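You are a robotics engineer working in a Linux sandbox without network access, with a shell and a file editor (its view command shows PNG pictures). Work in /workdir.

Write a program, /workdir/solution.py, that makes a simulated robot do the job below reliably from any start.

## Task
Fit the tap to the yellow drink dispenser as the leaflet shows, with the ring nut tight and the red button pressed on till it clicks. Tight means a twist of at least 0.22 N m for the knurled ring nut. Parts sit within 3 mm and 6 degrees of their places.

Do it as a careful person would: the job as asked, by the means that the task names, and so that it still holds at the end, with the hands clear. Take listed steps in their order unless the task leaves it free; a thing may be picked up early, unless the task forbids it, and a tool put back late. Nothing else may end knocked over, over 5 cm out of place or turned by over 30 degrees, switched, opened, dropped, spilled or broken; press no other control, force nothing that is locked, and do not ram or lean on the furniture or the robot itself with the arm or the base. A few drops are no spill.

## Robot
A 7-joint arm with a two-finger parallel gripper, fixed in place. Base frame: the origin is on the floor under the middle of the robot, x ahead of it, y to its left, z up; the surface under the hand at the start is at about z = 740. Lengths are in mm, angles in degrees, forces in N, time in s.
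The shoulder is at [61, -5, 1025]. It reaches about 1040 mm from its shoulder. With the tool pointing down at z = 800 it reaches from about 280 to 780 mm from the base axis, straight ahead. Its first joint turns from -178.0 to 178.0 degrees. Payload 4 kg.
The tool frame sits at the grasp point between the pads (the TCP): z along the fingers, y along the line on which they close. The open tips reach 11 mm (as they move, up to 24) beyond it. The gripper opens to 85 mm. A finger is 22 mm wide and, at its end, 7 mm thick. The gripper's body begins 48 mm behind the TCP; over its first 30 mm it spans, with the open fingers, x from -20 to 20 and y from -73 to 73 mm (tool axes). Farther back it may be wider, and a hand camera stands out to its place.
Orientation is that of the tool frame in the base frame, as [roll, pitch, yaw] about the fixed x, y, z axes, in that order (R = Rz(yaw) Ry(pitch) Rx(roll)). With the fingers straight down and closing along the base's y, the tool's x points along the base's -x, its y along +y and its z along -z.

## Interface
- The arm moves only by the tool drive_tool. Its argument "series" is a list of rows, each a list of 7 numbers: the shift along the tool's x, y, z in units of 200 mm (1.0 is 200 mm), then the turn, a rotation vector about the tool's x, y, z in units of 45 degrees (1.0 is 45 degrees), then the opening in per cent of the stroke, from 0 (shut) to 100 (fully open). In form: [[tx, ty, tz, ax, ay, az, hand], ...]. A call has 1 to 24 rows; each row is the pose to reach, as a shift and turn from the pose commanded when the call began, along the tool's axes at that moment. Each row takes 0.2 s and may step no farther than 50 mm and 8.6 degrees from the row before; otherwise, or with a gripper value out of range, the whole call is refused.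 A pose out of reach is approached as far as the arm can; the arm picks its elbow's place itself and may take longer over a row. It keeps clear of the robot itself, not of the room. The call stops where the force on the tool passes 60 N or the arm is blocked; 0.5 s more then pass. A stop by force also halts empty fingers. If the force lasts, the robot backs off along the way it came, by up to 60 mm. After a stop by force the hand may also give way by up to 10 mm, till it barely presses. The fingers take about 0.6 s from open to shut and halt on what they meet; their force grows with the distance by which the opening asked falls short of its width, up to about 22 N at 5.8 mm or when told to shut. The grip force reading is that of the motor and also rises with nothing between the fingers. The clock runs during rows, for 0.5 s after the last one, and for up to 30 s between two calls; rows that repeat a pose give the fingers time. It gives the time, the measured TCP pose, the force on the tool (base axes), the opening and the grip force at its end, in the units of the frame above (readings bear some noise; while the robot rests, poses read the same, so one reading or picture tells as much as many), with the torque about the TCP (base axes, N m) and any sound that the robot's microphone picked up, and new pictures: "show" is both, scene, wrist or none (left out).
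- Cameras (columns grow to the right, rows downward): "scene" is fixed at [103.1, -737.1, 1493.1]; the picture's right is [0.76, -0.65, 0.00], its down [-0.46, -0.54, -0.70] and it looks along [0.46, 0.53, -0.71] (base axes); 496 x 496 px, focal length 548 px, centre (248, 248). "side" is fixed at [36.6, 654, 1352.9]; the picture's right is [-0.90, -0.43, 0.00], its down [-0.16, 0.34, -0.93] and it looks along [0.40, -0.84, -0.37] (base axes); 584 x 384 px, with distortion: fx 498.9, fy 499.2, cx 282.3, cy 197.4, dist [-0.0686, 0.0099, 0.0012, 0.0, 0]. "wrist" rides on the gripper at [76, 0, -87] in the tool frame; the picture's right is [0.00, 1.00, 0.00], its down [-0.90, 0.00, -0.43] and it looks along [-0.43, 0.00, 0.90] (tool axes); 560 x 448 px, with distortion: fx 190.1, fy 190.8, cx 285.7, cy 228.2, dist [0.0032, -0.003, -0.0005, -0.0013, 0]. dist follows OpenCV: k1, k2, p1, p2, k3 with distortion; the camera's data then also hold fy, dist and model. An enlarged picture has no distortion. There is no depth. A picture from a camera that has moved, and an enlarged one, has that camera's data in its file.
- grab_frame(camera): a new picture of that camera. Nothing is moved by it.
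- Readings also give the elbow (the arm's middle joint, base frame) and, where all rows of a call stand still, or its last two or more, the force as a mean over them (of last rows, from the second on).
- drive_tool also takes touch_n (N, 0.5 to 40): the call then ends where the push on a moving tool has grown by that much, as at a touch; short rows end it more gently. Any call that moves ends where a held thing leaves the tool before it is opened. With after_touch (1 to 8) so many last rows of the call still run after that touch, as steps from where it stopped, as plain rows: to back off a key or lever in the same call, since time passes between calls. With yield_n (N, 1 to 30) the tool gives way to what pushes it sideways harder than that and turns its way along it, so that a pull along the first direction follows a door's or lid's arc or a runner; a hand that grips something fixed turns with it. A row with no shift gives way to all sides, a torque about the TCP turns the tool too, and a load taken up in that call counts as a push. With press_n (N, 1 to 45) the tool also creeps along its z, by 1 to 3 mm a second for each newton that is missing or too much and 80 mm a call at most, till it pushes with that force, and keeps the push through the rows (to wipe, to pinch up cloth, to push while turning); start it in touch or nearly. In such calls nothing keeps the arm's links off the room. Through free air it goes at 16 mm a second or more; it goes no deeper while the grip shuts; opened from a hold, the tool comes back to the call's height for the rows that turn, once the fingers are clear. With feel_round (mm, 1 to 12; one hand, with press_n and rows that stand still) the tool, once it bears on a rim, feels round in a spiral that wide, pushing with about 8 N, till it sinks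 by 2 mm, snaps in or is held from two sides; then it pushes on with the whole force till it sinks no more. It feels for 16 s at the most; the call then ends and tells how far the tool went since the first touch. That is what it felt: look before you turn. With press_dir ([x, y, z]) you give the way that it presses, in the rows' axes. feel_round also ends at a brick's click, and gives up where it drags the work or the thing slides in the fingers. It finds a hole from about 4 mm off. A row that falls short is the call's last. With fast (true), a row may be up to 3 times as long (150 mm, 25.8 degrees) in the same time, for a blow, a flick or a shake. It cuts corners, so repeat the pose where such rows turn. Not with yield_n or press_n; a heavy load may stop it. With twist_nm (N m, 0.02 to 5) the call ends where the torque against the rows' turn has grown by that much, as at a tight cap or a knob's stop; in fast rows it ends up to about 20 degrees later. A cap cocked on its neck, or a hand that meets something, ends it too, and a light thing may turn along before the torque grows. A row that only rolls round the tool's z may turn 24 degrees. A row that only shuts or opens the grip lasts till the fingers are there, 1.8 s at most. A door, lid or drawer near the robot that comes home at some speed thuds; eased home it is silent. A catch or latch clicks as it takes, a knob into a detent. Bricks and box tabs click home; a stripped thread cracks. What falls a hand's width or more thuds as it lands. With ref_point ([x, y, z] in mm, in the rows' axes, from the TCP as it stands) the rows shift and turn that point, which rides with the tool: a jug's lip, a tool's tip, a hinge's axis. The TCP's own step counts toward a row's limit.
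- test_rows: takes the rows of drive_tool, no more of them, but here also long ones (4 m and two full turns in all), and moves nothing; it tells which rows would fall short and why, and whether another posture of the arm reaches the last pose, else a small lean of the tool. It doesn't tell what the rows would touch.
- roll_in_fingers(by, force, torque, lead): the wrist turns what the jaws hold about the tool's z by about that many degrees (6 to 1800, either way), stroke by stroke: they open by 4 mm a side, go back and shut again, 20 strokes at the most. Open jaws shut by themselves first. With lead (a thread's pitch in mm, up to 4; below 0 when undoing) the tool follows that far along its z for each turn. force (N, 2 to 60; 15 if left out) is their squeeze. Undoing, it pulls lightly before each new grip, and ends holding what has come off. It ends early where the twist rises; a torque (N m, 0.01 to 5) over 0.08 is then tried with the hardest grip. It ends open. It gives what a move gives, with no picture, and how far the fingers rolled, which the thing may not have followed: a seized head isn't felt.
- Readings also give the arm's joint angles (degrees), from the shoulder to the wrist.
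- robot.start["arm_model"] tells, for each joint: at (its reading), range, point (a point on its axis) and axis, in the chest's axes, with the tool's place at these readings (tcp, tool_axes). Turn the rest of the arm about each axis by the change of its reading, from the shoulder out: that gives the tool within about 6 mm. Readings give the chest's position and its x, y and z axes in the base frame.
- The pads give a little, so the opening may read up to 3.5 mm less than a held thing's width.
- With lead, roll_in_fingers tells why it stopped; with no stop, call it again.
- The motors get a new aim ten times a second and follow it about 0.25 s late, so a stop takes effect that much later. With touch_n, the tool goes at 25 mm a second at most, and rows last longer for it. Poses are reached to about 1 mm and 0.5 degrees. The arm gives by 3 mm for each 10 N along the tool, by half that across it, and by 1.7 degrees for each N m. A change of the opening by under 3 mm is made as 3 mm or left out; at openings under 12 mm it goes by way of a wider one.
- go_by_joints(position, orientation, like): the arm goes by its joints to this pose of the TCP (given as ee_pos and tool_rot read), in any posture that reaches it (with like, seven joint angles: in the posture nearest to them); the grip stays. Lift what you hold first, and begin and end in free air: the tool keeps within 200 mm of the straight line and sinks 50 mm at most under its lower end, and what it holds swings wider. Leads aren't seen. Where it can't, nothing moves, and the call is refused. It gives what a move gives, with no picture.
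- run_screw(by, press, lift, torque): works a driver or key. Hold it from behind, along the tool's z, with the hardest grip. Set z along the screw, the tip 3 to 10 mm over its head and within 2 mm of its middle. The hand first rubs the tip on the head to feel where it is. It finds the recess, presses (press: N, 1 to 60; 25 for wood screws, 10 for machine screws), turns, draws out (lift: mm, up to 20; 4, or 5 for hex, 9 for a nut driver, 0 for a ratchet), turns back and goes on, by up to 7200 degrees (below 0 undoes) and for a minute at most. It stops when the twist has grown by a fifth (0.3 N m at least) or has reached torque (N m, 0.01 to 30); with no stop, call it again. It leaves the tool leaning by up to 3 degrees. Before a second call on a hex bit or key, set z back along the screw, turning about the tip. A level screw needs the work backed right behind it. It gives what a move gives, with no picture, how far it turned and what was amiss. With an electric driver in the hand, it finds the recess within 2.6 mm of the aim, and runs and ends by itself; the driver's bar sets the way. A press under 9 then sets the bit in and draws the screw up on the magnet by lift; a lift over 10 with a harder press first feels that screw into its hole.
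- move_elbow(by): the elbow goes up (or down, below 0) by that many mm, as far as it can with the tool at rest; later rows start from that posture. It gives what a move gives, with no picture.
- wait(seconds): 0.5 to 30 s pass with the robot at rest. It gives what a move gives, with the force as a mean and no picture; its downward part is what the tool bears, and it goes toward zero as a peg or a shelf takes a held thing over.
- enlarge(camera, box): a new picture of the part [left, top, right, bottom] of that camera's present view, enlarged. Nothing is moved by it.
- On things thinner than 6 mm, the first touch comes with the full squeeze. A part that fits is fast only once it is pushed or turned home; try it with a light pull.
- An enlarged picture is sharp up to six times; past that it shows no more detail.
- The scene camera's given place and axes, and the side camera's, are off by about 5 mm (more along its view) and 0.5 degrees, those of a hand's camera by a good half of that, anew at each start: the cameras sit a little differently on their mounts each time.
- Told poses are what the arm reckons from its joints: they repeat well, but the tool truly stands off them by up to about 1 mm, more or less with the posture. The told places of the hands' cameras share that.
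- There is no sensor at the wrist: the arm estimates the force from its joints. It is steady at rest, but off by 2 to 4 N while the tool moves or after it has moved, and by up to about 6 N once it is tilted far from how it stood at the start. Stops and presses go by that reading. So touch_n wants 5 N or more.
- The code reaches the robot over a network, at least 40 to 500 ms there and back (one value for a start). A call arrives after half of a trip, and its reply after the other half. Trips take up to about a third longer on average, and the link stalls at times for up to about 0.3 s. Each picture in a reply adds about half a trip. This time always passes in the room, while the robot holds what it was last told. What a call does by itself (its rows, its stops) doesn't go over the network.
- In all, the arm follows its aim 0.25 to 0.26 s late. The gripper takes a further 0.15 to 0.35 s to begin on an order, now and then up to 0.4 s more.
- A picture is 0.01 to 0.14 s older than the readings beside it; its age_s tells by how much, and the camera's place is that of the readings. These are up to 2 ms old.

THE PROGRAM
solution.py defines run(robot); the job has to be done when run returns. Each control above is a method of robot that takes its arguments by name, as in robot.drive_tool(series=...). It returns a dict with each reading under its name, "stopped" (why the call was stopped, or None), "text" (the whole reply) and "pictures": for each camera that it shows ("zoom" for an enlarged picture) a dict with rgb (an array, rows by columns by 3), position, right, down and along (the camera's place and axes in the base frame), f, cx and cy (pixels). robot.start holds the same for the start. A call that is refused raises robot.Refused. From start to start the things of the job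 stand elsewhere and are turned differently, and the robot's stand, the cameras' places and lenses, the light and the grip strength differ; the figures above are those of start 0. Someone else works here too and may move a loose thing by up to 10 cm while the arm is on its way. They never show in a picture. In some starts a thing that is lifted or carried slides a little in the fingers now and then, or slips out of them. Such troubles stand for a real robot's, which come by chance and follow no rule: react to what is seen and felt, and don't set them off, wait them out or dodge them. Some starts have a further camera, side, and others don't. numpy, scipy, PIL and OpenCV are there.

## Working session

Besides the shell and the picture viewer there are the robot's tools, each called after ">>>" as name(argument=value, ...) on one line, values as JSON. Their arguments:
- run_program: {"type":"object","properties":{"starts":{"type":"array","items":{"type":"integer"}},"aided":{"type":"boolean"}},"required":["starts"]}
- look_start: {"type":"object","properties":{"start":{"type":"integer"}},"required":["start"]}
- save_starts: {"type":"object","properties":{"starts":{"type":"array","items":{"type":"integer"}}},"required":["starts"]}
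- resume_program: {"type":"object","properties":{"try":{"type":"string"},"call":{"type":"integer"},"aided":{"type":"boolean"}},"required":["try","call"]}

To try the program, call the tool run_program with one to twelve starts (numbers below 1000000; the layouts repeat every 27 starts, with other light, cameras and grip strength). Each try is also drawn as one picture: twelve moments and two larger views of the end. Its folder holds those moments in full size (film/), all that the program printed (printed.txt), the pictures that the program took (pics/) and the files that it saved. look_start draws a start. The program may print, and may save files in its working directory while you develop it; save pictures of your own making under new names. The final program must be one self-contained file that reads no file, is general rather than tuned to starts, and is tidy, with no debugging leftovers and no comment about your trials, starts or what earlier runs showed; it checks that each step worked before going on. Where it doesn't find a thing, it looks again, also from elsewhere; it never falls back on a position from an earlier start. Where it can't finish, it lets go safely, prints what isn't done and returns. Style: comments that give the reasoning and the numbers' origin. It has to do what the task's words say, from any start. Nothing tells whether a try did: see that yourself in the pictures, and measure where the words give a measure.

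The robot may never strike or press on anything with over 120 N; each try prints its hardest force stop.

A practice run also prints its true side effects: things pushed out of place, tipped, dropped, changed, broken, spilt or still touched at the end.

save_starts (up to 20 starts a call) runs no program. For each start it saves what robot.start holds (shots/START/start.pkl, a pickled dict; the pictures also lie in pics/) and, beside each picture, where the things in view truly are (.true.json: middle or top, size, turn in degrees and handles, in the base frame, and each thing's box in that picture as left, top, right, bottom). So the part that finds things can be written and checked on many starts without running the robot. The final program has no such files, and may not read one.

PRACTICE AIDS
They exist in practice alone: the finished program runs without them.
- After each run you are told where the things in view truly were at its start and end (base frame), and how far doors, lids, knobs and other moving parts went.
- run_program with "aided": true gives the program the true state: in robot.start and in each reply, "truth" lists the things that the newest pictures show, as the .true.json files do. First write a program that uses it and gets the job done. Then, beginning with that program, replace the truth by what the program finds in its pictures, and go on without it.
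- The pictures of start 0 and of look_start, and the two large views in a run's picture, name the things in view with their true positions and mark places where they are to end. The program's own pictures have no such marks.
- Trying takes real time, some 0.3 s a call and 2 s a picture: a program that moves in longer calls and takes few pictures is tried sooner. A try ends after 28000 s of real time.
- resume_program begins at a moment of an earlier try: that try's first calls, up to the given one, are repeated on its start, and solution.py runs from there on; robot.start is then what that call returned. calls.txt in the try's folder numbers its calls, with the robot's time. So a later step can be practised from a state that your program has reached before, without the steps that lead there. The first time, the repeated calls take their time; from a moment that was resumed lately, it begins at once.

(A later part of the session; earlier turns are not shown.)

```bash
cd /workdir && cat src/30_view.py
```

```text
# ---------------------------------------------------------------------------------------------------- pictures

class View:
    """A picture with its camera. mount is the camera's error: a shift and a turn along its own axes."""

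    def __init__(self, picture, mount=np.zeros(6), blockers=()):
        self.rgb = picture['rgb'].astype(np.float32)
        self.size = np.array(self.rgb.shape[1::-1])
        self.focal = np.array([picture['f'], picture.get('fy', picture['f'])])
        self.centre = np.array([picture['cx'], picture['cy']])
        axes = np.array([picture['right'], picture['down'], picture['along']]).T
        self.told = np.array(picture['position']), Rotation.from_matrix(axes).as_matrix()
        self.remount(mount)
        self.fields = {}
        self.free = np.ones(self.rgb.shape[:2], np.uint8)
        for corners in blockers:  # convex bodies in front of everything else: the fingers
            cv2.fillConvexPoly(self.free, cv2.convexHull(self.project(corners).astype(np.int32)), 0)

    def remount(self, mount):
        place, axes = self.told
        self.eye, self.axes = place + axes @ mount[:3], axes @ turn(mount[3:])

    def project(self, points):
        v = (points - self.eye) @ self.axes
        return self.centre + self.focal * v[..., :2] / np.maximum(v[..., 2:], 1)

    def at_height(self, pixels, z):
        """Where the rays through these pixels come down to the height z."""
        pixels = np.asarray(pixels, float)
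        rays = np.concatenate([(pixels - self.centre) / self.focal, np.ones_like(pixels[..., :1])], -1) @ self.axes.T
        return self.eye + rays * (z - self.eye[2]) / np.minimum(rays[..., 2:], -0.05)

    def scale(self, point):
        """Pixels for each mm at this point."""
        return self.focal[0] / max((point - self.eye) @ self.axes[:, 2], 20)

    def sees(self, points):
        pixels = self.project(points)
        inside = np.all((pixels > 2) & (pixels < self.size - 3), axis=-1)
        u, v = np.clip(pixels, 0, self.size - 1).astype(int).T
        return inside & (self.free[v, u] > 0)

    def sample(self, image, points):
        u, v = np.clip(self.project(points) + 0.5, 0, self.size - 1).astype(int).T
        return image[v, u]

    def field(self, blur, sharp=False):
        """Each pixel's edge as a vector at twice the gradient's angle, so that either polarity counts alike
        and clutter averages to nothing. Its length saturates at 1, or, if sharp, peaks on the very edge."""
        key = round(blur, 1), sharp
        if key not in self.fields:
            # The logarithm makes an edge count by its contrast, in shade as in light.
            image = cv2.GaussianBlur(np.log(self.rgb + 20), (0, 0), key[0])
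            gx, gy = (cv2.Scharr(image, -1, *d) * (key[0] + 0.7) / 32 for d in ((1, 0), (0, 1)))
            xx, yy, xy = (gx * gx).mean(2), (gy * gy).mean(2), (gx * gy).mean(2)
            power = xx + yy
            floor = 3 * np.median(power) + 0.012 ** 2  # well above this camera's grain
            divisor = (power + floor) ** (0.75 if sharp else 1)
            self.fields[key] = np.dstack([(xx - yy) / divisor, 2 * xy / divisor]).astype(np.float32)
        return self.fields[key]

    def normals(self, points, directions):
        """The pixels of edge points, and the field that an edge through each of them would have."""
        pixels = self.project(points)
        tx, ty = (self.project(points + 0.1 * directions) - pixels).T
        return pixels, np.c_[ty * ty - tx * tx, -2 * tx * ty] / (tx * tx + ty * ty + 1e-9)[:, None]

    def agreement(self, outline, pose, blur, sharp=False):
        """How well an outline at this pose lies on edges: 1 at best, 0 by chance."""
        if len(outline[0]) < 10:
            return 0.0
        pixels, wanted = self.normals(placed(pose, outline[0]), outline[1] @ pose[1].T)
        field = self.field(blur, sharp)
        values = sum(map_coordinates(field[..., k], pixels.T[::-1], order=1) * wanted[:, k] for k in (0, 1))
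        # Any straight edge matches an outline's long lines, so the short ones across them have to show as well.
        across = values[wanted @ wanted.mean(0) < 0]
        return values.mean() if sharp or not len(across) else min(values.mean(), across.mean() + 0.25)


def sweep(view, shape, axes, z, near=None, within=np.inf, count=1, blur=0.3):
    """The best (score, pose) of a shape with these axes and its origin at the height z, anywhere in the view."""
    width, height = view.size
    # Within a tile the changing line of sight shifts the shape's top and foot by 1 mm at most.
    tile = int(np.clip(4 * view.focal[0] / np.ptp(shape.points @ axes[2]), 60, 140))
    scores = np.full((height, width), -1, np.float32)
    lift = axes @ shape.middle
    places = view.at_height(np.dstack(np.meshgrid(np.arange(width), np.arange(height))), z + lift[2]) - lift
    allowed = np.linalg.norm(places[..., :2] - (0 if near is None else near[:2]), axis=-1) <= within
    field = view.field(max(0.7, blur * view.scale(places[height // 2, width // 2])))
    field = np.pad(field * view.free[..., None], ((height, height), (height, height), (0, 0)))
    for top in range(0, height, tile):
        for left in range(0, width, tile):
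            rows, columns = np.nonzero(allowed[top:top + tile, left:left + tile])
            if not len(rows):
                continue
            low = np.array([left + columns.min(), top + rows.min()])
            high = np.array([left + columns.max(), top + rows.max()]) + 1
            middle = (low + high) // 2
            place = places[middle[1], middle[0]]
            points, directions = shape.edges(np.linalg.solve(axes, view.eye - place), 1.5)
            at, wanted = view.normals(points @ axes.T + place, directions @ axes.T)
            at = np.round(at - middle).astype(int)
            reach = np.abs(at).max(initial=0)
            if view.scale(place) < 0.5 or not 0 < reach <= height:
                continue
            kernel = np.zeros((2 * reach + 1, 2 * reach + 1, 2), np.float32)
            # Without its mean, the outline of a long part doesn't match every straight edge.
            np.add.at(kernel, (at[:, 1] + reach, at[:, 0] + reach), (wanted - wanted.mean(0)) / len(at))
            (u0, v0), (u1, v1) = low + height - reach, high + height + reach
            scores[low[1]:high[1], low[0]:high[0]] = cv2.matchTemplate(field[v0:v1, u0:u1], kernel, cv2.TM_CCORR)
    scores[~allowed] = -1
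    peaks = np.argwhere((scores == maximum_filter(scores, 15)) & (scores > 0))
    peaks = sorted(peaks, key=lambda p: -scores[p[0], p[1]])[:count]
    return [(float(scores[v, u]), (places[v, u], axes)) for v, u in peaks]


def best_of(found):
    """The best of several (score, pose)."""
    return max(found, key=lambda f: f[0], default=(0, None))


def fit(views, shape, pose, shifts, turns=(), blurs=(0.6, 0.3, 0.13)):
    """Move a pose till the shape's outline lies on the edges, from coarse to fine; gives (score, pose).

    shifts and turns are the ways in which it may move (vectors in mm, rotation vectors in degrees), each as
    long as it takes to move the outline by about 1 mm. blurs are in mm."""
    ways = np.array([np.r_[s, 0, 0, 0] for s in shifts] + [np.r_[0, 0, 0, t] for t in turns])

    def moved(amounts):
        change = amounts @ ways
        axes = turn(change[3:]) @ pose[1] if len(turns) else pose[1]
        return pose[0] + (pose[1] - axes) @ shape.middle + change[:3], axes

    for blur in blurs:
        seen = [(v, shape.outline(pose, v, 1.0), max(0.7, blur * v.scale(pose[0]))) for v in views]
        simplex = np.vstack([np.zeros(len(ways)), np.eye(len(ways)) * blur])
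        best = minimize(lambda a: -sum(v.agreement(outline, moved(a), b, True) for v, outline, b in seen), simplex[0],
                        method='Nelder-Mead', options=dict(initial_simplex=simplex, xatol=0.01, fatol=1, maxfev=400))
        pose = moved(best.x)
    return float(np.mean([v.agreement(outline, pose, b) for v, outline, b in seen])), pose


def free_shifts(view, point):
    """Shifts across the line of sight and along it; the latter shows only in the size, so it is longer."""
    ray = unit(point - view.eye)
    across = unit(np.cross(ray, view.axes[:, 1]))
    return across, np.cross(ray, across), 6 * ray
```

```bash
cd /workdir && cat src/40_arm.py src/50_bench.py
```

```text
# ---------------------------------------------------------------------------------------------------- the arm

def tip(opening):
    """How far the fingertips reach beyond the TCP. They swing on an arc; measured by touching the table."""
    return np.interp(opening, (15, 27, 36, 50, 65, 85), (23.9, 23.5, 22.7, 20.3, 17.7, 11))


def hand_boxes(opening):
    """The hand as boxes [low corner, high corner] in the tool frame: pads, links and palm, then wrist, plug,
    camera and its housing. What isn't told was measured in pictures of the scene camera."""
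    y, z = opening / 2, tip(opening)
    finger = np.array([[(-11, y, z - 38), (11, y + 7.5, z)], [(-15, y, -50), (15, y + 32, z - 36)]])
    body = [[(-20, -73, -90), (20, 73, -48)], [(-41, -41, -320), (41, 41, -68)], [(-59, -19, -117), (-41, 19, -70)],
            [(41, -28, -125), (104, 28, -66)], [(41, -45, -170), (104, 45, -125)]]
    return np.concatenate([finger, np.sort(finger * [1, -1, 1], axis=1), body])


def corners(box):
    return np.array([(x, y, z) for x in box[:, 0] for y in box[:, 1] for z in box[:, 2]])


def box_skin(box):
    """Points about 8 mm apart on a box's faces."""
    points = np.stack(np.meshgrid(*(np.linspace(a, b, int((b - a) / 8) + 2) for a, b in box.T)), -1).reshape(-1, 3)
    return points[np.any((points == box[0]) | (points == box[1]), axis=1)]


def box_gap(pose, boxes, points):
    """How far boxes that stand at this pose stay from these points; below 0 if they would meet them."""
    local = (points - pose[0]) @ pose[1]
    gaps = np.array([np.maximum(low - local, local - high) for low, high in boxes])
    return (np.linalg.norm(np.maximum(gaps, 0), axis=2) + np.minimum(gaps.max(2), 0)).min(initial=100)


def pointing_down(yaw):
    """The tool's axes with the fingers straight down and the camera on the side of this heading."""
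    return turn(Z * yaw) @ np.diag([1.0, -1, -1])


class Arm:
    """The arm with its hand and hand camera."""
    CAMERA = np.array([76.0, 0, -87])  # the camera's told place in the tool frame
    UPPER, FORE, WRIST = 420.8, 314.5, 309.5  # from shoulder to elbow, to wrist, to TCP, by the arm's model
    REACH = 724  # the wrist gets 735 from the shoulder; the rest keeps the elbow bent
    BEND = 112  # the wrist bends by 117 at most
    TWIST = 158  # the last joint ends at 175, and close to that the tool drifts off its line

    def __init__(self, robot):
        self.robot, start = robot, robot.start
        self.shoulder = np.array(start['chest position']) + np.array(start['arm_model']['point'][0]) * [1, 1, 0]
        self.drift = np.zeros(3)  # the camera's told place is steadier than the TCP's, so it corrects that
        self.mount = np.zeros(6)
        self.opening, self.clicked = 85, False
        self.read(start)
        self.aim = self.pose
        self.lens = View(start['pictures']['wrist'])
        self.camera_axes = self.pose[1].T @ self.lens.axes

    def read(self, reply):
        self.reply = reply
        self.pose = (np.array(reply['ee_pos']) + self.drift,
                     Rotation.from_euler('xyz', reply['tool_rot'], degrees=True).as_matrix())
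        self.width, self.grip_force = reply['gripper_width'], reply['grasp_force']
        self.clicked |= any(line.startswith('heard') and ('snap' in line or 'click' in line)
                            for line in reply['text'].splitlines())

    def polar(self, pose):
        """A pose as the arm meets it: azimuth, radius, height, the last joint's twist, and two angles of lean."""
        away = pose[0] - self.shoulder
        axes = turn(-Z * heading(away)) @ pose[1]
        lean = swing(-Z, axes[:, 2])
        return np.array([heading(away), np.hypot(*away[:2]), pose[0][2], heading(turn(-lean) @ axes[:, 0]), *lean[:2]])

    def posture(self, pose):
        """For this pose, with the elbow up: the wrist's place from the shoulder, and the forearm's direction."""
        wrist = pose[0] - self.WRIST * pose[1][:, 2] - self.shoulder
        distance = np.linalg.norm(wrist)
        dip = np.arccos(np.clip((distance ** 2 + self.FORE ** 2 - self.UPPER ** 2) / (2 * distance * self.FORE), -1, 1))
        return wrist, turn(unit(np.cross(Z, wrist)) * np.degrees(dip)) @ wrist

    def reaches(self, pose):
        wrist, forearm = self.posture(pose)
        return np.linalg.norm(wrist) <= self.REACH and between(forearm, pose[1][:, 2]) <= self.BEND

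    def suits(self, pose):
        """Whether the arm can take this pose with its elbow up and every joint short of its end."""
        (x, _, z), (wrist, forearm) = pose[1].T, self.posture(pose)
        hinge = unit(np.cross(forearm, z))
        last = heading([x @ np.cross(z, hinge), x @ hinge])
        # The elbow is folded fully at 243, and the wrist has to bend downward, or the forearm would flip over.
        return (np.linalg.norm(wrist) > 270 and self.reaches(pose) and hinge @ unit(np.cross(Z, wrist)) > 0.1
                and max(abs(last), abs(self.polar(pose)[3])) <= self.TWIST)

    def comes_down_to(self, pose, height):
        """Whether the arm can come straight down to this pose from this height."""
        over = self.from_polar(*self.polar(raised(pose, height - pose[0][2])))
        return self.suits(pose) and self.reaches(raised(pose, 20)) and self.suits(over)

    def from_polar(self, azimuth, radius, z, twist, sideways=0, inward=0):
        """The pose with these figures. If it is out of reach the fingers lean outward, which draws the wrist in."""
        place = self.shoulder * [1, 1, 0] + radius * level(azimuth) + Z * z
        for extra in np.arange(0, 40, 0.5):
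            pose = place, turn(Z * azimuth) @ turn([sideways, inward - extra, 0]) @ pointing_down(twist)
            if self.reaches(pose):
                break
        return pose

    def leg(self, start, goal, step):
        """Poses from start to goal, round the base and never through the last joint's end."""
        a, b = self.polar(start), self.polar(goal)
        count = 1
        while count < 300:
            path = [start] + [self.from_polar(*(a + (b - a) * k / count)) for k in range(1, count + 1)]
            # A row may turn by 8.6 degrees at most.
            excess = max(max(np.linalg.norm(q[0] - p[0]) / step, np.linalg.norm(turn_from(p[1], q[1])) / 8.3)
                         for p, q in zip(path, path[1:]))
            if excess <= 1:
                return path[1:]
            count = int(np.ceil(count * excess))
        raise Trouble('a place is out of reach')

    def move(self, *goals, step=45, **options):
        """Go through these poses. False if something stopped the tool on the way."""
        path = [self.aim]
        for goal in goals:
            path += self.leg(path[-1], goal, step)
        path = path[1:] + path[-1:]  # a last row at rest lets the arm catch up
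        for first in range(0, len(path), 20):  # 20 rows stay under half a turn
            poses = path[first:first + 20]
            place, axes = self.aim
            rows = [[*(p - place) @ axes / 200, *turn_from(axes, a) @ axes / 45, self.opening / 0.85] for p, a in poses]
            self.read(self.robot.drive_tool(series=np.array(rows).tolist(), **options))
            if self.reply['stopped'] or 'out of reach' in self.reply['text']:
                self.aim = self.pose
                return False
            self.aim = poses[-1]
        return True

    def shift(self, vector, **options):
        return self.move((self.aim[0] + vector, self.aim[1]), **options)

    def settle(self, goal):
        """The joints stick by about half a millimetre, so go on until the readings agree."""
        for _ in range(4):
            if not self.move(goal):
                break
            # What the robot aims at isn't told, so part of each miss is put down to that.
            miss, tilt = self.pose[0] - goal[0], turn_from(goal[1], self.pose[1])
            self.aim = goal[0] + 0.5 * miss, turn(0.5 * tilt) @ goal[1]
            if np.linalg.norm(miss[:2]) < 0.4 and abs(miss[2]) < 0.8:
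                break

    def feel(self, goal, force=6, step=3):
        """Go gently toward a pose. True if the tool met something on the way."""
        return not self.move(goal, step=step, touch_n=force)

    def travel(self, goal, height):
        """Up to this height, across, and down to the goal. False if something stopped the tool."""
        ends = [(np.array([*p[:2], max(p[2], height)]), axes) for p, axes in (self.aim, goal)]
        return self.move(*ends, goal)

    def grip(self, opening):
        self.opening = opening
        self.read(self.robot.drive_tool(series=[[0, 0, 0, 0, 0, 0, opening / 0.85]] * 2))

    def unfold(self, goal):
        """Go to a pose with the elbow up and the forearm untwisted, so that the last joint reads the twist."""
        self.shift(Z * max(0, goal[0][2] - self.aim[0][2]))
        azimuth, _, _, twist = self.polar(goal)[:4]
        try:
            self.read(self.robot.go_by_joints(
                position=goal[0].tolist(), like=[azimuth, 15, 0, 80, 0, 85, twist],
                orientation=Rotation.from_matrix(goal[1]).as_euler('xyz', degrees=True).tolist()))
            self.aim = self.pose
        except self.robot.Refused:
            self.move(goal)

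    def look(self, point, span, blockers=()):
        """An enlarged view round a point, span mm wide there. Things behind the blockers are left out."""
        place, axes = self.pose
        lens = self.lens
        lens.eye, lens.axes = place + axes @ self.CAMERA, axes @ self.camera_axes
        half = np.clip(span * lens.scale(point) / lens.size[0], 1 / 6, 1) * lens.size / 2
        middle = np.clip(lens.project(point), half, lens.size - half)
        box = np.round(np.r_[middle - half, middle + half]).astype(int).tolist()
        picture = self.robot.enlarge(camera='wrist', box=box)['pictures']['zoom']
        change = picture['position'] - lens.eye
        self.drift = self.drift + change
        self.pose, self.aim = (place + change, axes), (self.aim[0] + change, self.aim[1])
        fingers = [placed(self.pose, corners(box)) for box in hand_boxes(self.width)[:5]]
        return View(picture, self.mount, fingers + list(blockers))

    def above(self, point, z, twist=0, back=40):
        """A pose at the height z for a look at this point, which then lies back mm from the TCP toward the camera."""
        axes = pointing_down(heading(point - self.shoulder) + twist)
        azimuth, radius, _, twist = self.polar((point - back * axes[:, 0], axes))[:4]
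        # Nearer than 300 the arm meets itself; farther than 640 the hand would come over the leaflet.
        return self.from_polar(azimuth, np.clip(radius, 300, 640), z, twist)


# ---------------------------------------------------------------------------------------------------- the bench

def yellowness(view):
    """About 0.42 on the dispenser's band, under 0.3 on wood and near 0.1 on white."""
    r, g, b = np.moveaxis(cv2.GaussianBlur(view.rgb, (0, 0), 1.2), 2, 0)
    return (g - b) / (r + 15) * (r > g)


def yellow_middle(view, z):
    """The middle of the yellow band, taken to be at the height z, or None."""
    yellow = yellowness(view)
    points = view.at_height(np.argwhere(yellow > max(0.3, 0.75 * np.percentile(yellow, 99.7)))[:, ::-1], z)
    if len(points) < 100:
        return None
    # The leaflet's drawings are yellow too, but small.
    middle = np.median(points, axis=0)
    points = points[np.linalg.norm(points - middle, axis=1) < 140]
    return points.mean(0) if len(points) > 1500 * view.scale(middle) ** 2 else None


def band_side(view, top):
    """How much yellower the band is than the white round a stub at top, and the stub's pose that shows it."""
    band = np.array([(x, y, DECK) for x in range(BAND[0] + 5, BAND[1], 4) for y in (-52, -46, -40, 40, 46, 52)])
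    white = np.array([(x, y, DECK) for x in range(BAND[1] + 2, 44, 4) for y in range(-52, 53, 8)])
    yellow = yellowness(view)
    poses = [(top, turn(Z * yaw)) for yaw in range(0, 360, 2)]
    return best_of([(view.sample(yellow, placed(p, band)).mean() - view.sample(yellow, placed(p, white)).mean(), p)
                    for p in poses])


class Bench:
    """What is known of the table: the dispenser, the parts on it, and the loose things."""

    def __init__(self, arm):
        self.arm = arm
        self.top = 740 - FLOOR  # the stub's height; a guess until it has been touched
        self.stub = None  # the pose of its top, with x toward the ribs
        self.fitted = {}  # the height, from that top, of each part that is on
        self.loose = {}  # the pose of each loose thing
        self.upset = set()  # the parts that need not stand upright any more
        self.leads = []  # places where the part that is wanted only seemed to be
        self.white = np.ones(3)  # what the hand camera makes of white

    @property
    def safe(self):
        """A height at which the hand passes over the tap with the stem, the longest part, hanging from it."""
        return self.top + 88

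    # The dispenser

    def tap_solids(self):
        return [*STUB.solids, *(s.moved(height) for part, height in self.fitted.items() for s in part.shape.solids)]

    def tap_points(self):
        return placed(self.stub, Shape(*self.tap_solids()).points)

    def find_dispenser(self):
        """Find the yellow band, first with the scene camera and else from above, then the stub next to it."""
        arm = self.arm
        seen = yellow_middle(View(arm.robot.grab_frame(camera='scene')['pictures']['scene']), self.top - 80)
        spots = [arm.shoulder * [1, 1, 0] + 520 * level(azimuth) for azimuth in (-45, 0, 45, -90, 90)]
        tap = Shape(*(solid for solid in self.tap_solids() if solid.axes[2, 2] == 1))  # no nozzle
        for spot in ([] if seen is None else [seen]) + spots:
            spot[2] = self.top + DECK
            arm.unfold(arm.above(spot, self.top + 180))
            band = yellow_middle(arm.look(spot, 900), spot[2])
            if band is None:
                continue
            arm.move(arm.above(band, self.top + 180))
            view = arm.look(band, 440)
            found = []
            for score, (place, _) in sweep(view, tap, np.eye(3), self.top, band, 160, count=8):
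                contrast, pose = band_side(view, place)
                found.append((score + 2 * contrast, pose))
            for _, self.stub in sorted(found, key=lambda f: -f[0])[:2]:
                if self.measure_stub(arm.look(self.stub[0], 130), within=10):
                    return
        raise Trouble('the dispenser is not to be seen')

    def measure_stub(self, view, within=6):
        """Bring the stub's pose up to date from this view. False if it isn't near where it was."""
        tap = Shape(*self.tap_solids())
        # The fitted parts help to find the stub, but they have play on it, so the stub alone is measured.
        bare = tap if STEM_PART in self.fitted else Shape(tap.solids[0], hidden_by=tap.solids[1:])
        score, pose = best_of([fit([view], bare, start, (X, Y), blurs=(0.3, 0.13))
< truncated lines 286-325 >
... pointing_down(heading(self.stub[0] - arm.shoulder))))
        view = arm.look(self.stub[0] - Z * 15, 110)
        sight = self.sight(view)
        if sight is None:
            return False
        place = np.array([*placed((view.eye, view.axes), sight)[:2], self.top])
        arm.grip(0)
        touched = arm.feel((place + Z * 10, arm.aim[1]))
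        if touched:
            self.top = place[2] = arm.pose[0][2] - tip(0)
            self.stub = place, self.stub[1]
        arm.move((place + Z * 42, arm.aim[1]))
        arm.grip(60)
        return touched

    def calibrate(self):
        """Find how the hand camera truly sits: from every side it must show the stub in one and the same place.

        False if it doesn't, as when the dispenser is moved meanwhile."""
        arm, place, views = self.arm, self.stub[0], []
        # Twist of the hand, and the stub's place from the TCP: where parts are held, where the stub is
        # measured later, and far off, which tells a turn of the camera from a shift.
        for twist, ahead, below in ((0, 0, 42), (120, 0, 42), (60, 62, 48), (0, 40, 170), (-60, 62, 48), (-120, 0, 42)):
            axes = pointing_down(heading(place - arm.shoulder) + twist)
            arm.move((place - axes @ (ahead, 0, below), axes))
            views.append(arm.look(place - Z * 15, 90))

        def misses(unknowns):
            """In units of their scatter: 0.3 mm across the view, and 0.3 % along it, where sights are 0.5 % long."""
            rows = []
            for view, sight in sights:
                view.remount(unknowns[:6])
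                due = (np.array([*unknowns[6:], self.top]) - view.eye) @ view.axes
                ratio = due[2] / sight[2]
                rows.append([*(due - sight * ratio)[:2] / 0.3, (ratio - 0.995) / 0.003])
            return np.array(rows)

        best = np.r_[arm.mount, place[:2]]
        for _ in range(2):
            sights = [(view, sight) for view in views if (sight := self.sight(view)) is not None]
            if len(sights) < 5:
                return False
            # The mount is told to about 4 mm and 0.3 degrees.
            best = least_squares(lambda guess: np.r_[misses(guess).ravel(), guess[:3] / 4, guess[3:6] / 0.3],
                                 best, loss='soft_l1', f_scale=2).x
            if np.sum(np.abs(misses(best)).max(1) < 5) < 5:
                return False
        arm.mount, self.stub = best[:6], (np.array([*best[6:], self.top]), self.stub[1])
        deck = np.array([(x, y, DECK) for x in range(-24, 40, 4) for y in (-36, -30, 30, 36)])
        colours = np.vstack([view.sample(view.rgb, placed(self.stub, deck)) for view in views])
        colours = colours[colours.max(1) <= min(245, np.median(colours.max(1)))]  # glare has no colour
        self.white = np.median(colours / colours[:, 1:2], axis=0) if len(colours) else self.white
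        return self.measure_stub(arm.look(self.stub[0] - Z * 20, 130), within=2)

    # The loose things

    def obstacles(self, but):
        """Points on all that is known to stand on the table, but one part."""
        loose = [placed(pose, part.shape.points[::4]) for part, pose in self.loose.items() if part is not but]
        return np.vstack([placed(self.stub, box_skin(box)) for box in DISPENSER] + [self.tap_points()[::4]] + loose)

    def board_points(self, view, point):
        """Points on the wooden board near this point. The wooden floor beyond the table's edge counts too."""
        grid = np.array([(point[0] + x, point[1] + y, self.top + FLOOR + BOARD)
                         for x in range(-72, 73, 3) for y in range(-72, 73, 3)])
        grid = grid[view.sees(grid)]
        r, g, b = (view.sample(cv2.blur(view.rgb, (5, 5)), grid) / self.white).T
        return grid[(r > 1.3 * b) & (r < 1.6 * g)]

    def on_deck(self, point):
        return point[2] > self.top + DECK - 30

    def levels(self, point):
        """The heights of what a part near this point may rest on: the dispenser, or the table and the board."""
        return self.top + np.array([DECK] if self.on_deck(point) else [FLOOR, FLOOR + BOARD])

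    def look_down(self, point, span):
        """A view round a point, without what the dispenser and its tap hide there."""
        floor = self.levels(point)[0] - self.top
        # The foot of its walls isn't left out, since a part may stand in front of that.
        boxes = [np.maximum(box, (-np.inf, -np.inf, FLOOR + 40)) for box in DISPENSER if box[1, 2] > floor + 5]
        return self.arm.look(point, span, [placed(self.stub, corners(box)) for box in boxes] + [self.tap_points()])

    def tint(self, view, part, pose):
        """The name of the colour that a view shows on a part at this pose."""
        colours = part.core.colours(pose, view) / self.white
        r, g, b = np.median(colours, axis=0)
        if r > 1.6 * g:
            return 'red'
        if np.mean(colours[:, 2] > 1.45 * colours[:, 0]) > 0.2:  # blue and its shadow on wood would average to black
            return 'blue'
        # The exposure changes from view to view, so darkness is judged against the view's brighter part.
        if g < 0.53 * np.percentile(view.rgb[..., 1][view.free > 0], 80):
            return 'black'
        return 'wood' if r > 1.25 * b else 'plain'

    def aim_nozzle(self, view, pose):
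        """A spout's pose, turned about its axis till the nozzle is blue and the strips beside it are not.

        Edges alone would be misled by the stripe of glare along the nozzle."""
        def blueness(points):
            r, _, b = (view.sample(view.rgb, points) / self.white + 5).T
            return np.mean(np.where(view.sees(points), np.clip(np.log(b / r), 0, 0.5), 0.25))

        def match(turned):
            line = placed(turned, np.array([(x, 0, 10) for x in range(26, 44)]))
            aside = unit(np.cross(turned[1][:, 0], line[9] - view.eye))
            inside, outside = (np.vstack([line + aside * y, line - aside * y]) for y in (5, 8.5))
            return 2 * blueness(inside) - blueness(outside)

        return max([(pose[0], pose[1] @ turn(Z * spin)) for spin in range(0, 360, 2)], key=match)

    def candidates(self, view, part, tilt, near, within, but):
        """Rough poses, the likeliest first, where a part at this tilt shows its outline and its colour."""
        # Neighbouring attitudes are 12 degrees apart, which is 4 mm at a part's end; the blur bridges that.
        count = max(1, round(30 * np.sin(np.radians(tilt))))
        blur, found = 0.6 if count > 1 else 0.4, []
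        for yaw in np.arange(count) * 360 / count:
            axes = turn(Z * yaw) @ turn(Y * tilt)
            z = self.levels(near).mean() - (part.core.points @ axes[2]).min()
            for _, pose in sweep(view, part.core, axes, z, near - axes @ part.core.middle, within, 5, blur):
                outline = part.core.outline(pose, view, 1.5)
                found.append((view.agreement(outline, pose, max(0.7, blur * view.scale(near))), pose))
        # Seen from above, the holes of other parts pass for the colourless ones.
        others = [*but] + [other.middle(pose) for other, pose in self.loose.items()
                           if 'plain' in part.tints and other not in (part, STEM_PART, HOLDER_PART)]
        for score, pose in sorted(found, key=lambda f: -f[0])[:60]:
            pixel, scale = view.project(part.middle(pose)), view.scale(pose[0])
            if (score > 0.25 and all(np.linalg.norm(pixel - view.project(other)) > 14 * scale for other in others)
                    and view.sees(placed(pose, part.core.points)).mean() > 0.75
                    and self.tint(view, part, pose) in part.tints):
                yield self.aim_nozzle(view, pose) if part is SPOUT_PART else pose

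    def rest(self, views, part, pose, z):
        """The best (score, pose) of a part that is seen near this pose, keeps its tilt, and rests at the height z."""
        ray = part.middle(pose) - views[0].eye
        start = pose[0] + ray * (z - part.foot(pose)) / ray[2], pose[1]
        turns = [Z * 2.5] * bool(part is SPOUT_PART or abs(pose[1][2, 2]) < 0.999)
        return fit(views, part.shape, start, (X, Y), turns, blurs=(1.0, 0.5, 0.25, 0.13))

    def prop(self, views, part, pose):
        """The best (score, pose) of a part that is seen near this pose and may lean on something."""
        score, pose = fit(views, part.shape, pose, (X, Y, Z * 2), [pose[1][:, k] * 4 for k in (0, 1)], (1.0, 0.5, 0.25))
        if part.reversible and pose[1][2, 2] < 0:
            pose = part.turned_over(pose)
        if part is not SPOUT_PART:
            pose = pose[0], turn(Z * heading(pose[1][:, 2])) @ turn(Y * between(pose[1][:, 2], Z))  # with a level y
        return score - 0.05, pose  # with more freedom anything fits a little better

    def spot(self, views, part, point, within=np.inf, but=(), least=None):
        """The pose of a part in views round this point, or None. It takes two views to tell how far a part leans."""
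        found, levels = [], self.levels(point)[-1:] if part is HOLDER_PART else self.levels(point)
        for tilt in (0,) + part.falls * (part in self.upset):
            score, pose = best_of([self.rest(views, part, pose, z) for view in views
                                   for pose in islice(self.candidates(view, part, tilt, point, within, but), 4)
                                   for z in levels])
            found.append((score - 0.02 * (tilt > 0), pose))
            if pose and tilt and len(views) > 1:
                found.append(self.prop(views, part, pose))
        # While it was fitted, the outline may have slid onto a ring of another colour.
        score, pose = best_of([(score, pose) for score, pose in found
                               if pose and np.mean([self.tint(v, part, pose) in part.tints for v in views]) >= 0.5])
        return pose if score > (least or part.likeness[part in self.upset]) else None

    def follow(self, view, part):
        """The pose of a part in a close view, if it still lies as it did within 15 mm of where it was, or None.

        From so near its size also tells the board from the table, more surely than two far views do."""
        place, axes = pose = self.loose[part]
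        starts = sweep(view, part.core, axes, place[2], place, 15, count=2, blur=0.5)
        heights = {round(z, 1) for z in (part.foot(pose), *self.levels(place))}
        score, pose = best_of([self.rest([view], part, start, z) for _, start in starts for z in heights])
        return pose if score > min(part.likeness) else None

    def take_stock(self, view, point, but=None):
        """Note the loose things in a view round this point. One that isn't seen is still avoided where it was."""
        for part in (SPOUT_PART, BUTTON_PART, SEAL_PART, NUT_PART, HOLDER_PART, STEM_PART):
            if part in self.fitted or part is but:
                continue
            known = part.middle(self.loose[part]) if part in self.loose else None
            pose = self.spot([view], part, known, 15) if known is not None and view.sees(known[None])[0] else None
            pose = pose or self.spot([view], part, point)
            if pose:
                self.loose[part] = pose

    def look_over(self, point, aside=0, span=340):
        """A view round this point. It is aslant, since from straight above the lamp glares on the parts and the stem
        is a mere disc, and it is from the side away from what would hide things, or aside from that."""
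        arm = self.arm
        hider = self.stub[0] if self.on_deck(point) else placed(self.stub, -85 * X)
        away = wrap(heading(point - hider) - heading(point - arm.shoulder))
        arm.opening = 85
        arm.travel(arm.above(point, self.safe + 12, np.clip(away, -110, 110) + aside, back=-70), self.safe)
        return self.look_down(point, span)

    def spots(self):
        """Points whose views together cover the table within reach."""
        arm = self.arm
        azimuth = heading(self.stub[0] - arm.shoulder)
        return [arm.shoulder * [1, 1, 0] + radius * level(azimuth + np.degrees(along / radius)) + Z * (self.top + FLOOR)
                for radius in (450, 680) for along in range(-570, 571, 190)]

    def survey(self):
        """Look over the table, outward from what has been found, until every part has been seen."""
        spots = self.spots()
        while spots and any(part not in self.loose for part in PARTS):
            middle = np.mean([self.stub[0]] + [pose[0] for pose in self.loose.values()], axis=0)
            spot = spots.pop(np.argmin([np.linalg.norm(spot - middle) for spot in spots]))
            self.take_stock(self.look_over(spot), spot)

    def confirm(self, part, pose):
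        """Measure a part that seems to be at this pose from two sides, and note it. False if it isn't there.

        A drawing on the leaflet, or a chance likeness, doesn't fit both views at once."""
        point = part.middle(pose)
        views = [self.look_over(point, aside, 150) for aside in range(-45, 46, 45 if part in self.upset else 90)]
        found = self.spot([v for v in views if v.sees(placed(pose, part.core.points)).mean() > 0.5], part, point, 25)
        if found:
            # The nut looks the same either way up, so which way it lies is kept from what was known.
            inverted = part is NUT_PART and between(found[1][:, 2], pose[1][:, 2]) > 120
            # Whatever else was noted in this very place was a mistake.
            self.loose = {other: at for other, at in self.loose.items()
                          if np.linalg.norm(other.middle(at) - part.middle(found)) > 15}
            self.loose[part] = part.turned_over(found) if inverted else found
        return bool(found)

    def search(self, part, near):
        """Make sure of a part's place. If it isn't where it was, look for it outward from there or from this point.

        False if it is nowhere to be seen."""
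        known = self.loose.pop(part, None)
        if known and self.confirm(part, known):
            return True
        near = part.middle(known) if known else near
        self.upset.add(part)
        deck = placed(self.stub, np.array([(-30, -30, DECK), (-30, 30, DECK)]))  # the tap hides a strip from each side
        below = np.array([*near[:2], self.top + FLOOR])
        spots = sorted([*deck, below, *self.spots()], key=lambda spot: np.linalg.norm(spot - near))
        for aside in (0, 40):
            for spot in spots:
                view = self.look_over(spot, aside)
                for _ in range(3):
                    pose = self.spot([view], part, spot, but=self.leads, least=0.42)  # even a faint lead is tried
                    if not pose:
                        break
                    if self.confirm(part, pose):
                        return True
                    self.leads.append(part.middle(pose))
            self.leads = []
        return False
```

```bash
cd /workdir && sed -n 1,330p src/60_job.py
```

```text
# ---------------------------------------------------------------------------------------------------- the job

class Job:
    HOVER = 55  # the fingertips stay this far over their goal for the last look; the stem stands 48 high at most
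    PUSH = 45  # a part that is in a tight spot is pushed this far, which makes room for a finger and to spare
    LEAN = 56  # the hand leans this far at most; its body then passes 20 mm over the table

    def __init__(self, robot):
        self.arm = Arm(robot)
        self.bench = Bench(self.arm)
        self.part = PARTS[0]  # the part whose turn it is
        self.held = None  # its pose in the tool frame, while it is in the fingers
        self.sightings = 0  # how many measurements that pose rests on
        self.last = None  # where it was last known to be
        self.grasps = []  # the grasps that have been tried on it
        self.pushes = []  # the tool's poses at the start of the strokes that were to get it out of a tight spot
        self.misses = 0  # how often in a row it could not be taken
        self.lost = False  # whether a whole search for it has been in vain
        self.torques = [0.05] * 3  # the readings while the nut runs free; their offset is about this at most
        self.screwed = 0  # how far the nut has been turned
        self.vacated = []  # places where parts stood, and where one can be stood again

    def get_ready(self):
        for _ in range(5):
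            self.bench.find_dispenser()
            if self.bench.touch_stub() and self.bench.calibrate():
                return self.bench.survey()
        raise Trouble('the stub cannot be measured')

    def rise(self, height=None):
        arm = self.arm
        height = height or self.bench.safe
        for _ in range(3):  # a part that drops out halts the move
            if arm.aim[0][2] > height - 1 or arm.shift(Z * (height - arm.aim[0][2])):
                break

    def lower(self, goal, short):
        """Go down gently till something bears the part. True if that is less than short over the goal."""
        for force in (7, 10, 10):  # a ring that rubs on the thread stops the hand early, and so may a false reading
            self.arm.feel(raised(goal, -1.5), force)
            if self.arm.pose[0][2] < goal[0][2] + short:
                return True
            if not self.holds():
                break
        return False

    # Choosing how to hold a part

    def pads_on(self, pose, axes):
        """The pose of a tool with these axes that gets most of its pads on the part, or None if that is too little."""
        part, up = self.part, pose[1][:, 2]
        facing = -axes[:, 2] @ up
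        height = np.mean(part.band) + facing * np.ptp(part.band) / 2
        point = pose[0] + up * height  # on the part's axis; it has to come well between the pads
        across = np.arange(-9, 9.1, 0.5)  # its distances from the middle of the pads, which are 22 mm wide

        def room(normal, clear):
            """How far the fingertips may pass that point before a corner is lower than it by clear."""
            return (clear - 11 * abs(axes[:, 0] @ normal) - across * (axes[:, 0] @ normal)) / -(axes[:, 2] @ normal)

        # They stay 1.2 mm over what the part rests on, and over what will be under it on the dispenser.
        depth = np.minimum(12, room(Z, point[2] - part.foot(pose) - 1.2 - (part.width / 2 + 13.5) * abs(axes[2, 1])))
        if facing > 0.9:
            depth = np.minimum(depth, room(up, height - part.hold))
        merit = 1 / (1 / np.maximum(depth, 0.01) + 1 / (11 - np.abs(across)))
        k = np.argmax(merit)
        return (point - axes @ (across[k], 0, tip(part.width) - depth[k]), axes) if merit[k] > 1.4 else None

    def gap(self, pose, opening, points, floor):
        """How far the hand stays from these points, and its body, by 8 mm more, from the height floor."""
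        body = np.vstack([corners(box) for box in hand_boxes(opening)[4:]])
        return min(box_gap(pose, hand_boxes(opening), points), placed(pose, body)[:, 2].min() - floor - 8)

    def neighbours(self, pose, board=()):
        """Points on what the hand may meet round a part at this pose."""
        points = np.vstack([self.bench.obstacles(but=self.part), *board])
        near = np.linalg.norm((points - pose[0])[:, :2], axis=1) < 330  # the leaning wrist reaches this far
        return points[near & (points[:, 2] > self.part.foot(pose) + 2)]

    def ranked_grasps(self, pose, points, pitches, present=None):
        """Grasps across the part's axis, pitched about the line on which the fingers close; the best comes first."""
        arm, part, options = self.arm, self.part, []

        def like(grasp, other, degrees):
            return np.linalg.norm(other[0] - grasp[0]) < 20 and np.linalg.norm(turn_from(other[1], grasp[1])) < degrees

        for spin in np.arange(0, 360, 7.5):
            # The spout is taken across its nozzle; beyond 24 degrees from that a pad would meet it.
            askew = abs(wrap(2 * spin)) / 2 if part is SPOUT_PART else 0
            for pitch in pitches if askew < 24 else ():
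                axes = pose[1] @ pointing_down(spin) @ turn(Y * pitch)
                lean, roll = between(axes[:, 2], -Z), abs(between(axes[:, 1], Z) - 90)
                grasp = self.pads_on(pose, axes) if lean <= self.LEAN and roll < 25 else None
                if not grasp or not arm.comes_down_to(grasp, self.bench.safe):
                    continue
                gap = self.gap(grasp, part.width + 12, points, part.foot(pose))
                # Costs are in degrees of lean, now or when the part is upright.
                cost = max(lean, min(abs(pitch), 60)) + roll + askew / 4 - 3 * min(gap, 10)
                # The leaflet stands beyond the parts, so the camera is best kept to one side.
                cost += abs(abs(arm.polar(grasp)[3]) - 90) / 30
                # The present grasp is kept if it is nearly as good, and one that came to nothing is avoided.
                cost += 15 * sum(like(grasp, other, 20) for other in self.grasps)
                cost -= 6 * bool(present and like(grasp, present, 4.5))
                if gap > 0.5:
                    options.append((cost, grasp))
        return [grasp for _, grasp in sorted(options, key=lambda option: option[0])]

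    def choose_grasp(self, pose, board=(), present=None):
        """The grasp that keeps best clear of the neighbours, or None. If the part can't be fitted from any, it is
        one from which it can be stood up, or else laid down where there is more room."""
        points = self.neighbours(pose, board)
        for grasp in self.ranked_grasps(pose, points, range(-25, 26, 5), present):
            # With a margin, since it will sit a little differently in the fingers.
            if all(self.placement(joined(inverse(grasp), (pose[0], pose[1] @ turn(Z * off)))) for off in (-5, 5)):
                return grasp
        grasps = self.ranked_grasps(pose, points, range(-180, 180, 5), present)
        for tilt in self.rests():
            for grasp in grasps:
                if self.parkings(joined(inverse(grasp), pose), tilt):
                    return grasp
        return None

    def rests(self):
        """The tilts at which the part can be set down, the most useful first."""
        return (0, 180, 90) if self.part.reversible else (0, 90, 180)

    def parkings(self, held, tilt):
        """The tool's poses that set the part, held in this way, on a free place at this tilt; the best comes first."""
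        arm, part, options = self.arm, self.part, []
        pitch = heading([-held[1][2, 2], held[1][0, 2]])
        lean = min(wrap(pitch + tilt), wrap(pitch - tilt), key=abs)
        for place in self.vacated if abs(lean) <= self.LEAN + 5 else ():
            points = self.neighbours((place, np.eye(3)))
            radius = np.abs(part.shape.points[:, :2]).max()
            room = np.linalg.norm((points - place)[:, :2], axis=1).min(initial=99) - radius
            for twist in range(-150, 151, 15):
                axes = pointing_down(heading(place - arm.shoulder) + twist) @ turn(Y * lean)
                pose = joined((np.zeros(3), axes), held)
                tips = corners(hand_boxes(part.width)[0]) @ axes[2]  # they may come down before the part does
                goal = place - np.array([*part.middle(pose)[:2], min(part.foot(pose), tips.min())]), axes
                if arm.comes_down_to(goal, self.bench.safe):
                    gap = min(room, self.gap(goal, part.width + 12, points, place[2]))
                    # Round the base the hand has most freedom to lean, for this move and for the next.
                    if gap > 2:
                        options.append((min(gap, 20) - abs(abs(twist) - 90) / 6 - arm.polar(goal)[1] / 20, goal))
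        return [goal for _, goal in sorted(options, key=lambda option: -option[0])]

    def choose_parking(self, held):
        """The tool's pose that sets the part down, or None. On its side it is laid so that it can be stood up next."""
        def can_stand_up(pose):
            # Of that quarter turn only 35 degrees can be a lean to the camera's side, or it would meet the table.
            return any(self.parkings(joined(inverse(grasp), pose), 0)
                       for grasp in self.ranked_grasps(pose, self.neighbours(pose), (-55, -35, 35, 55)))

        for tilt in self.rests():
            goals = self.parkings(held, tilt)
            if goals:
                return next((goal for goal in goals if tilt != 90 or can_stand_up(joined(goal, held))), goals[0])
        return None

    def ways_out(self, pose, points):
        """Each (merit, direction) in which a part can be pushed; the one that leaves it most room comes first."""
        bench, part, middle, ways = self.bench, self.part, self.part.middle(pose), []
        # The dispenser's middle is away from its edges, and so are the places where parts stood from the table's.
        havens = [placed(bench.stub, -85 * X)] if bench.on_deck(middle) else self.vacated
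        for angle in range(0, 360, 15):
            frame = middle, turn(Z * angle)
            skin = placed(inverse(frame), placed(pose, part.shape.points))
            box = np.array([skin.min(0), skin.max(0)])
            if box_gap(frame, [(box[0] * [0, 1, 1], box[1] + X * self.PUSH)], points) > -2:  # it may only brush things
                astray = min(np.linalg.norm((middle + level(angle) * self.PUSH - place)[:2]) for place in havens)
                merit = min(box_gap(frame, [box + X * self.PUSH], points), 25) - astray / 8
                # A spout on edge can't be taken across its nozzle. Pushed along its axis it tips over.
                ways.append((merit + 100 * (part is SPOUT_PART) * abs(level(angle) @ pose[1][:, 2]), level(angle)))
        return sorted(ways, key=lambda way: -way[0])

    def choose_push(self, pose, board=()):
        """The two ends of a stroke in which the shut fingertips take the part into the open, or None.

        On its top they would only slide, so they dip into its hole or behind it, by 4.5 mm."""
        arm, part, best = self.arm, self.part, (-np.inf, None)
        points, floor, skin = self.neighbours(pose, board), part.foot(pose), placed(pose, part.shape.points)
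        aim = np.array([*part.middle(pose)[:2], skin[:, 2].max() - 4.5])
        fingers, skin = hand_boxes(0)[:4], skin[skin[:, 2] > aim[2] - 2]
        close = points[np.linalg.norm(points - aim, axis=1) < 70]
        leans = sorted(product(range(-52, 53, 13), range(-52, 27, 13)), key=np.linalg.norm)  # sideways and backward
        for (merit, way), (aside, back), side in product(self.ways_out(pose, points), leans, (0, 90, 180, 270)):
            merit -= np.hypot(aside, back) / 6
            if np.hypot(aside, back) > self.LEAN or merit + 8 < best[0]:
                continue
            axes = turn(np.cross(way, Z) * back) @ turn(way * aside) @ pointing_down(heading(way) + side)
            place = aim - axes @ (*np.clip(-10 * axes[2, :2], -1, 1) * (11, 7.5), tip(0))  # their lowest edge aims
            ahead = next((d for d in range(6, -45, -2) if box_gap((place + way * d, axes), fingers, skin) > 0.5), -45)
            ahead -= 2 * (ahead < -10)  # behind it there is room for a margin, and a round part may slip aside
            stroke = [(place + way * (ahead + d), axes) for d in np.linspace(0, self.PUSH + 4, 4)]
            if box_gap(stroke[0], fingers, close) < 0 or not arm.comes_down_to(stroke[0], self.bench.safe):
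                continue
            gap = 8
            for stage in stroke:
                gap = min(gap, self.gap(stage, 0, points, floor)) if gap > 0 else gap
            # A stroke from where an earlier one began is made differently, since that one came to nothing.
            repeats = sum(1 + (np.linalg.norm(turn_from(other, axes)) < 25)
                          for at, other in self.pushes if np.linalg.norm(at - stroke[0][0]) < 20)
            merit += gap + min(ahead, 0) / 5 - 6 * repeats
            if gap > 0 and merit > best[0] and arm.suits(stroke[-1]):
                best = merit, (stroke[0], stroke[-1])
        return best[1]

    def placement(self, held, near=None):
        """The tool's pose that seats the part, held in this way, or None. Its twist is nearest to near, or else
        such that the part hangs over the dispenser while the hand stands off, and has not far to fall."""
        arm, part, (top, axes) = self.arm, self.part, self.bench.stub
        if between(held[1][:, 2], -Z) > 30:
            return None
        near = wrap(heading(axes[:, 0]) - heading(top - arm.shoulder)) if near is None else near
        ribs = np.vstack([placed((top, axes), box_skin(box)) for box in RIBS])
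        # Only the spout has a way round.
        poses = [joined((top + Z * part.seat, turn(Z * spin) @ axes), inverse(held))
                 for spin in ([0] if part is SPOUT_PART else range(0, 360, 10))]
        for pose in sorted(poses, key=lambda p: abs(arm.polar(p)[3] - near)):
            if (arm.suits(pose) and arm.suits(raised(pose, part.entry - part.seat + 5))
                    and box_gap(pose, hand_boxes(part.width + 8), ribs) > 1):
                return pose
        return None

    # Taking a part and setting it down

    def hover(self, goal, opening):
        """Bring the hand over a pose. False if it meets something."""
        arm, safe = self.arm, self.bench.safe
        goal = raised(goal, self.HOVER)
        arm.opening = opening
        if np.linalg.norm(goal[0] - arm.aim[0]) > 12 or np.linalg.norm(turn_from(goal[1], arm.aim[1])) > 8:
            if not arm.travel(raised(goal, max(safe - goal[0][2], 0)), safe):
                return False
        return not arm.feel(goal, force=9, step=8) or not arm.feel(goal, force=9, step=4)

    def pick(self):
        """Find the loose part and take it. False if that has to be tried again."""
        bench, part = self.bench, self.part
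        if not bench.search(part, self.last):
            if self.lost:
                raise Trouble(f'the {part.name} is not to be seen')
            self.lost, self.last = True, bench.stub[0]  # it may have been overlooked on the stub
            return False
        pose = bench.loose[part]
        self.last, self.misses = part.middle(pose), self.misses + 1
        if not self.vacated or part not in bench.upset:
            self.vacated.append(np.array([*self.last[:2], part.foot(pose)]))
        grasp = self.choose_grasp(pose) if self.misses < 4 else None
        for _ in range(3):
            if not grasp:
                return self.push(pose)
            if not self.hover(grasp, part.width + 12):
                self.grasps.append(grasp)
                self.rise()
                bench.find_dispenser()
                return False
            # Things may have been moved while the hand was on its way: look round, then closely at the part.
            around = bench.look_down(self.last, 260)
            bench.take_stock(around, self.last, but=part)
            pose = bench.follow(bench.look_down(placed(pose, part.shape.middle), 100), part)
            if not pose:
                del bench.loose[part]
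                self.grasps.append(grasp)
                if self.misses > 2:
                    bench.leads.append(self.last)
                    self.misses = 0
                return False
            bench.loose[part], before = pose, grasp
            board = bench.board_points(around, self.last)
            grasp = self.choose_grasp(pose, [board], before) or self.choose_grasp(pose, present=before)
            if grasp and np.linalg.norm(turn_from(before[1], grasp[1])) < 8:
                return self.take(pose, grasp)
        return False

    def push(self, pose):
        """Push a part that the fingers can't get round to where there is more room. It has to be found again then."""
        arm, bench, part = self.arm, self.bench, self.part
        view = bench.look_over(self.last, span=260)
        bench.take_stock(view, self.last, but=part)
        ends = self.choose_push(pose, [bench.board_points(view, self.last)]) or self.choose_push(pose)
        if not ends:
            raise Trouble(f'the hand cannot get at the {part.name}')
        start, end = ends
        self.pushes.append(start)
        if self.hover(start, 0):
            # If they come to rest on its rim, they are eased off it, so as not to pin it to the table.
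            rest = arm.feel(start) * (arm.pose[0][2] - start[0][2] + 0.5)
            if rest < 4:
                arm.move(raised(start, rest))
                arm.feel(raised(end, rest), force=12)
                self.last = self.last + (arm.pose[0] - start[0]) * [1, 1, 0]
                arm.shift(-3 * unit(end[0] - start[0]))
            arm.shift(Z * 15, step=8)
        self.misses = 0
        del bench.loose[part]
        return False

    def take(self, pose, grasp):
        """Go down from over a grasp, grip the part and lift it. False if it isn't properly in the fingers then."""
        arm, part = self.arm, self.part
        self.grasps.append(grasp)
        tips = placed(grasp, corners(hand_boxes(part.width)[0]))[:, 2].min()
        arm.settle(raised(grasp, placed(pose, part.shape.points)[:, 2].max() - tips + 2))
        for _ in range(2):
            if not arm.feel(grasp) or arm.pose[0][2] < grasp[0][2] + 2:
                break
        else:
            return False
        for _ in range(6):  # rubber that gives can make the fingers halt early
            arm.grip(part.squeeze)
            if not arm.reply['stopped']:
                break
        if not self.gripping() or abs(arm.width - part.width) > 5:
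            arm.grip(part.width + 12)
            return False
        self.held = joined(inverse(arm.pose), pose)
        self.held[0][1] -= part.middle(self.held)[1]  # the fingers centre it
        self.misses = 0
        self.sightings = 3  # the known height of what it stood on makes this worth several pictures
        self.bench.loose.pop(part, None)
        arm.shift(Z * 18, step=8)  # straight out of the holder, if it stands in that
        self.rise(arm.aim[0][2] + 35)
        return self.inspect()

    def gripping(self):
        """Empty fingers either shut fully or, if asked for the seal's opening, press on nothing."""
        return self.arm.width > 4 and self.arm.grip_force > 0.8
```

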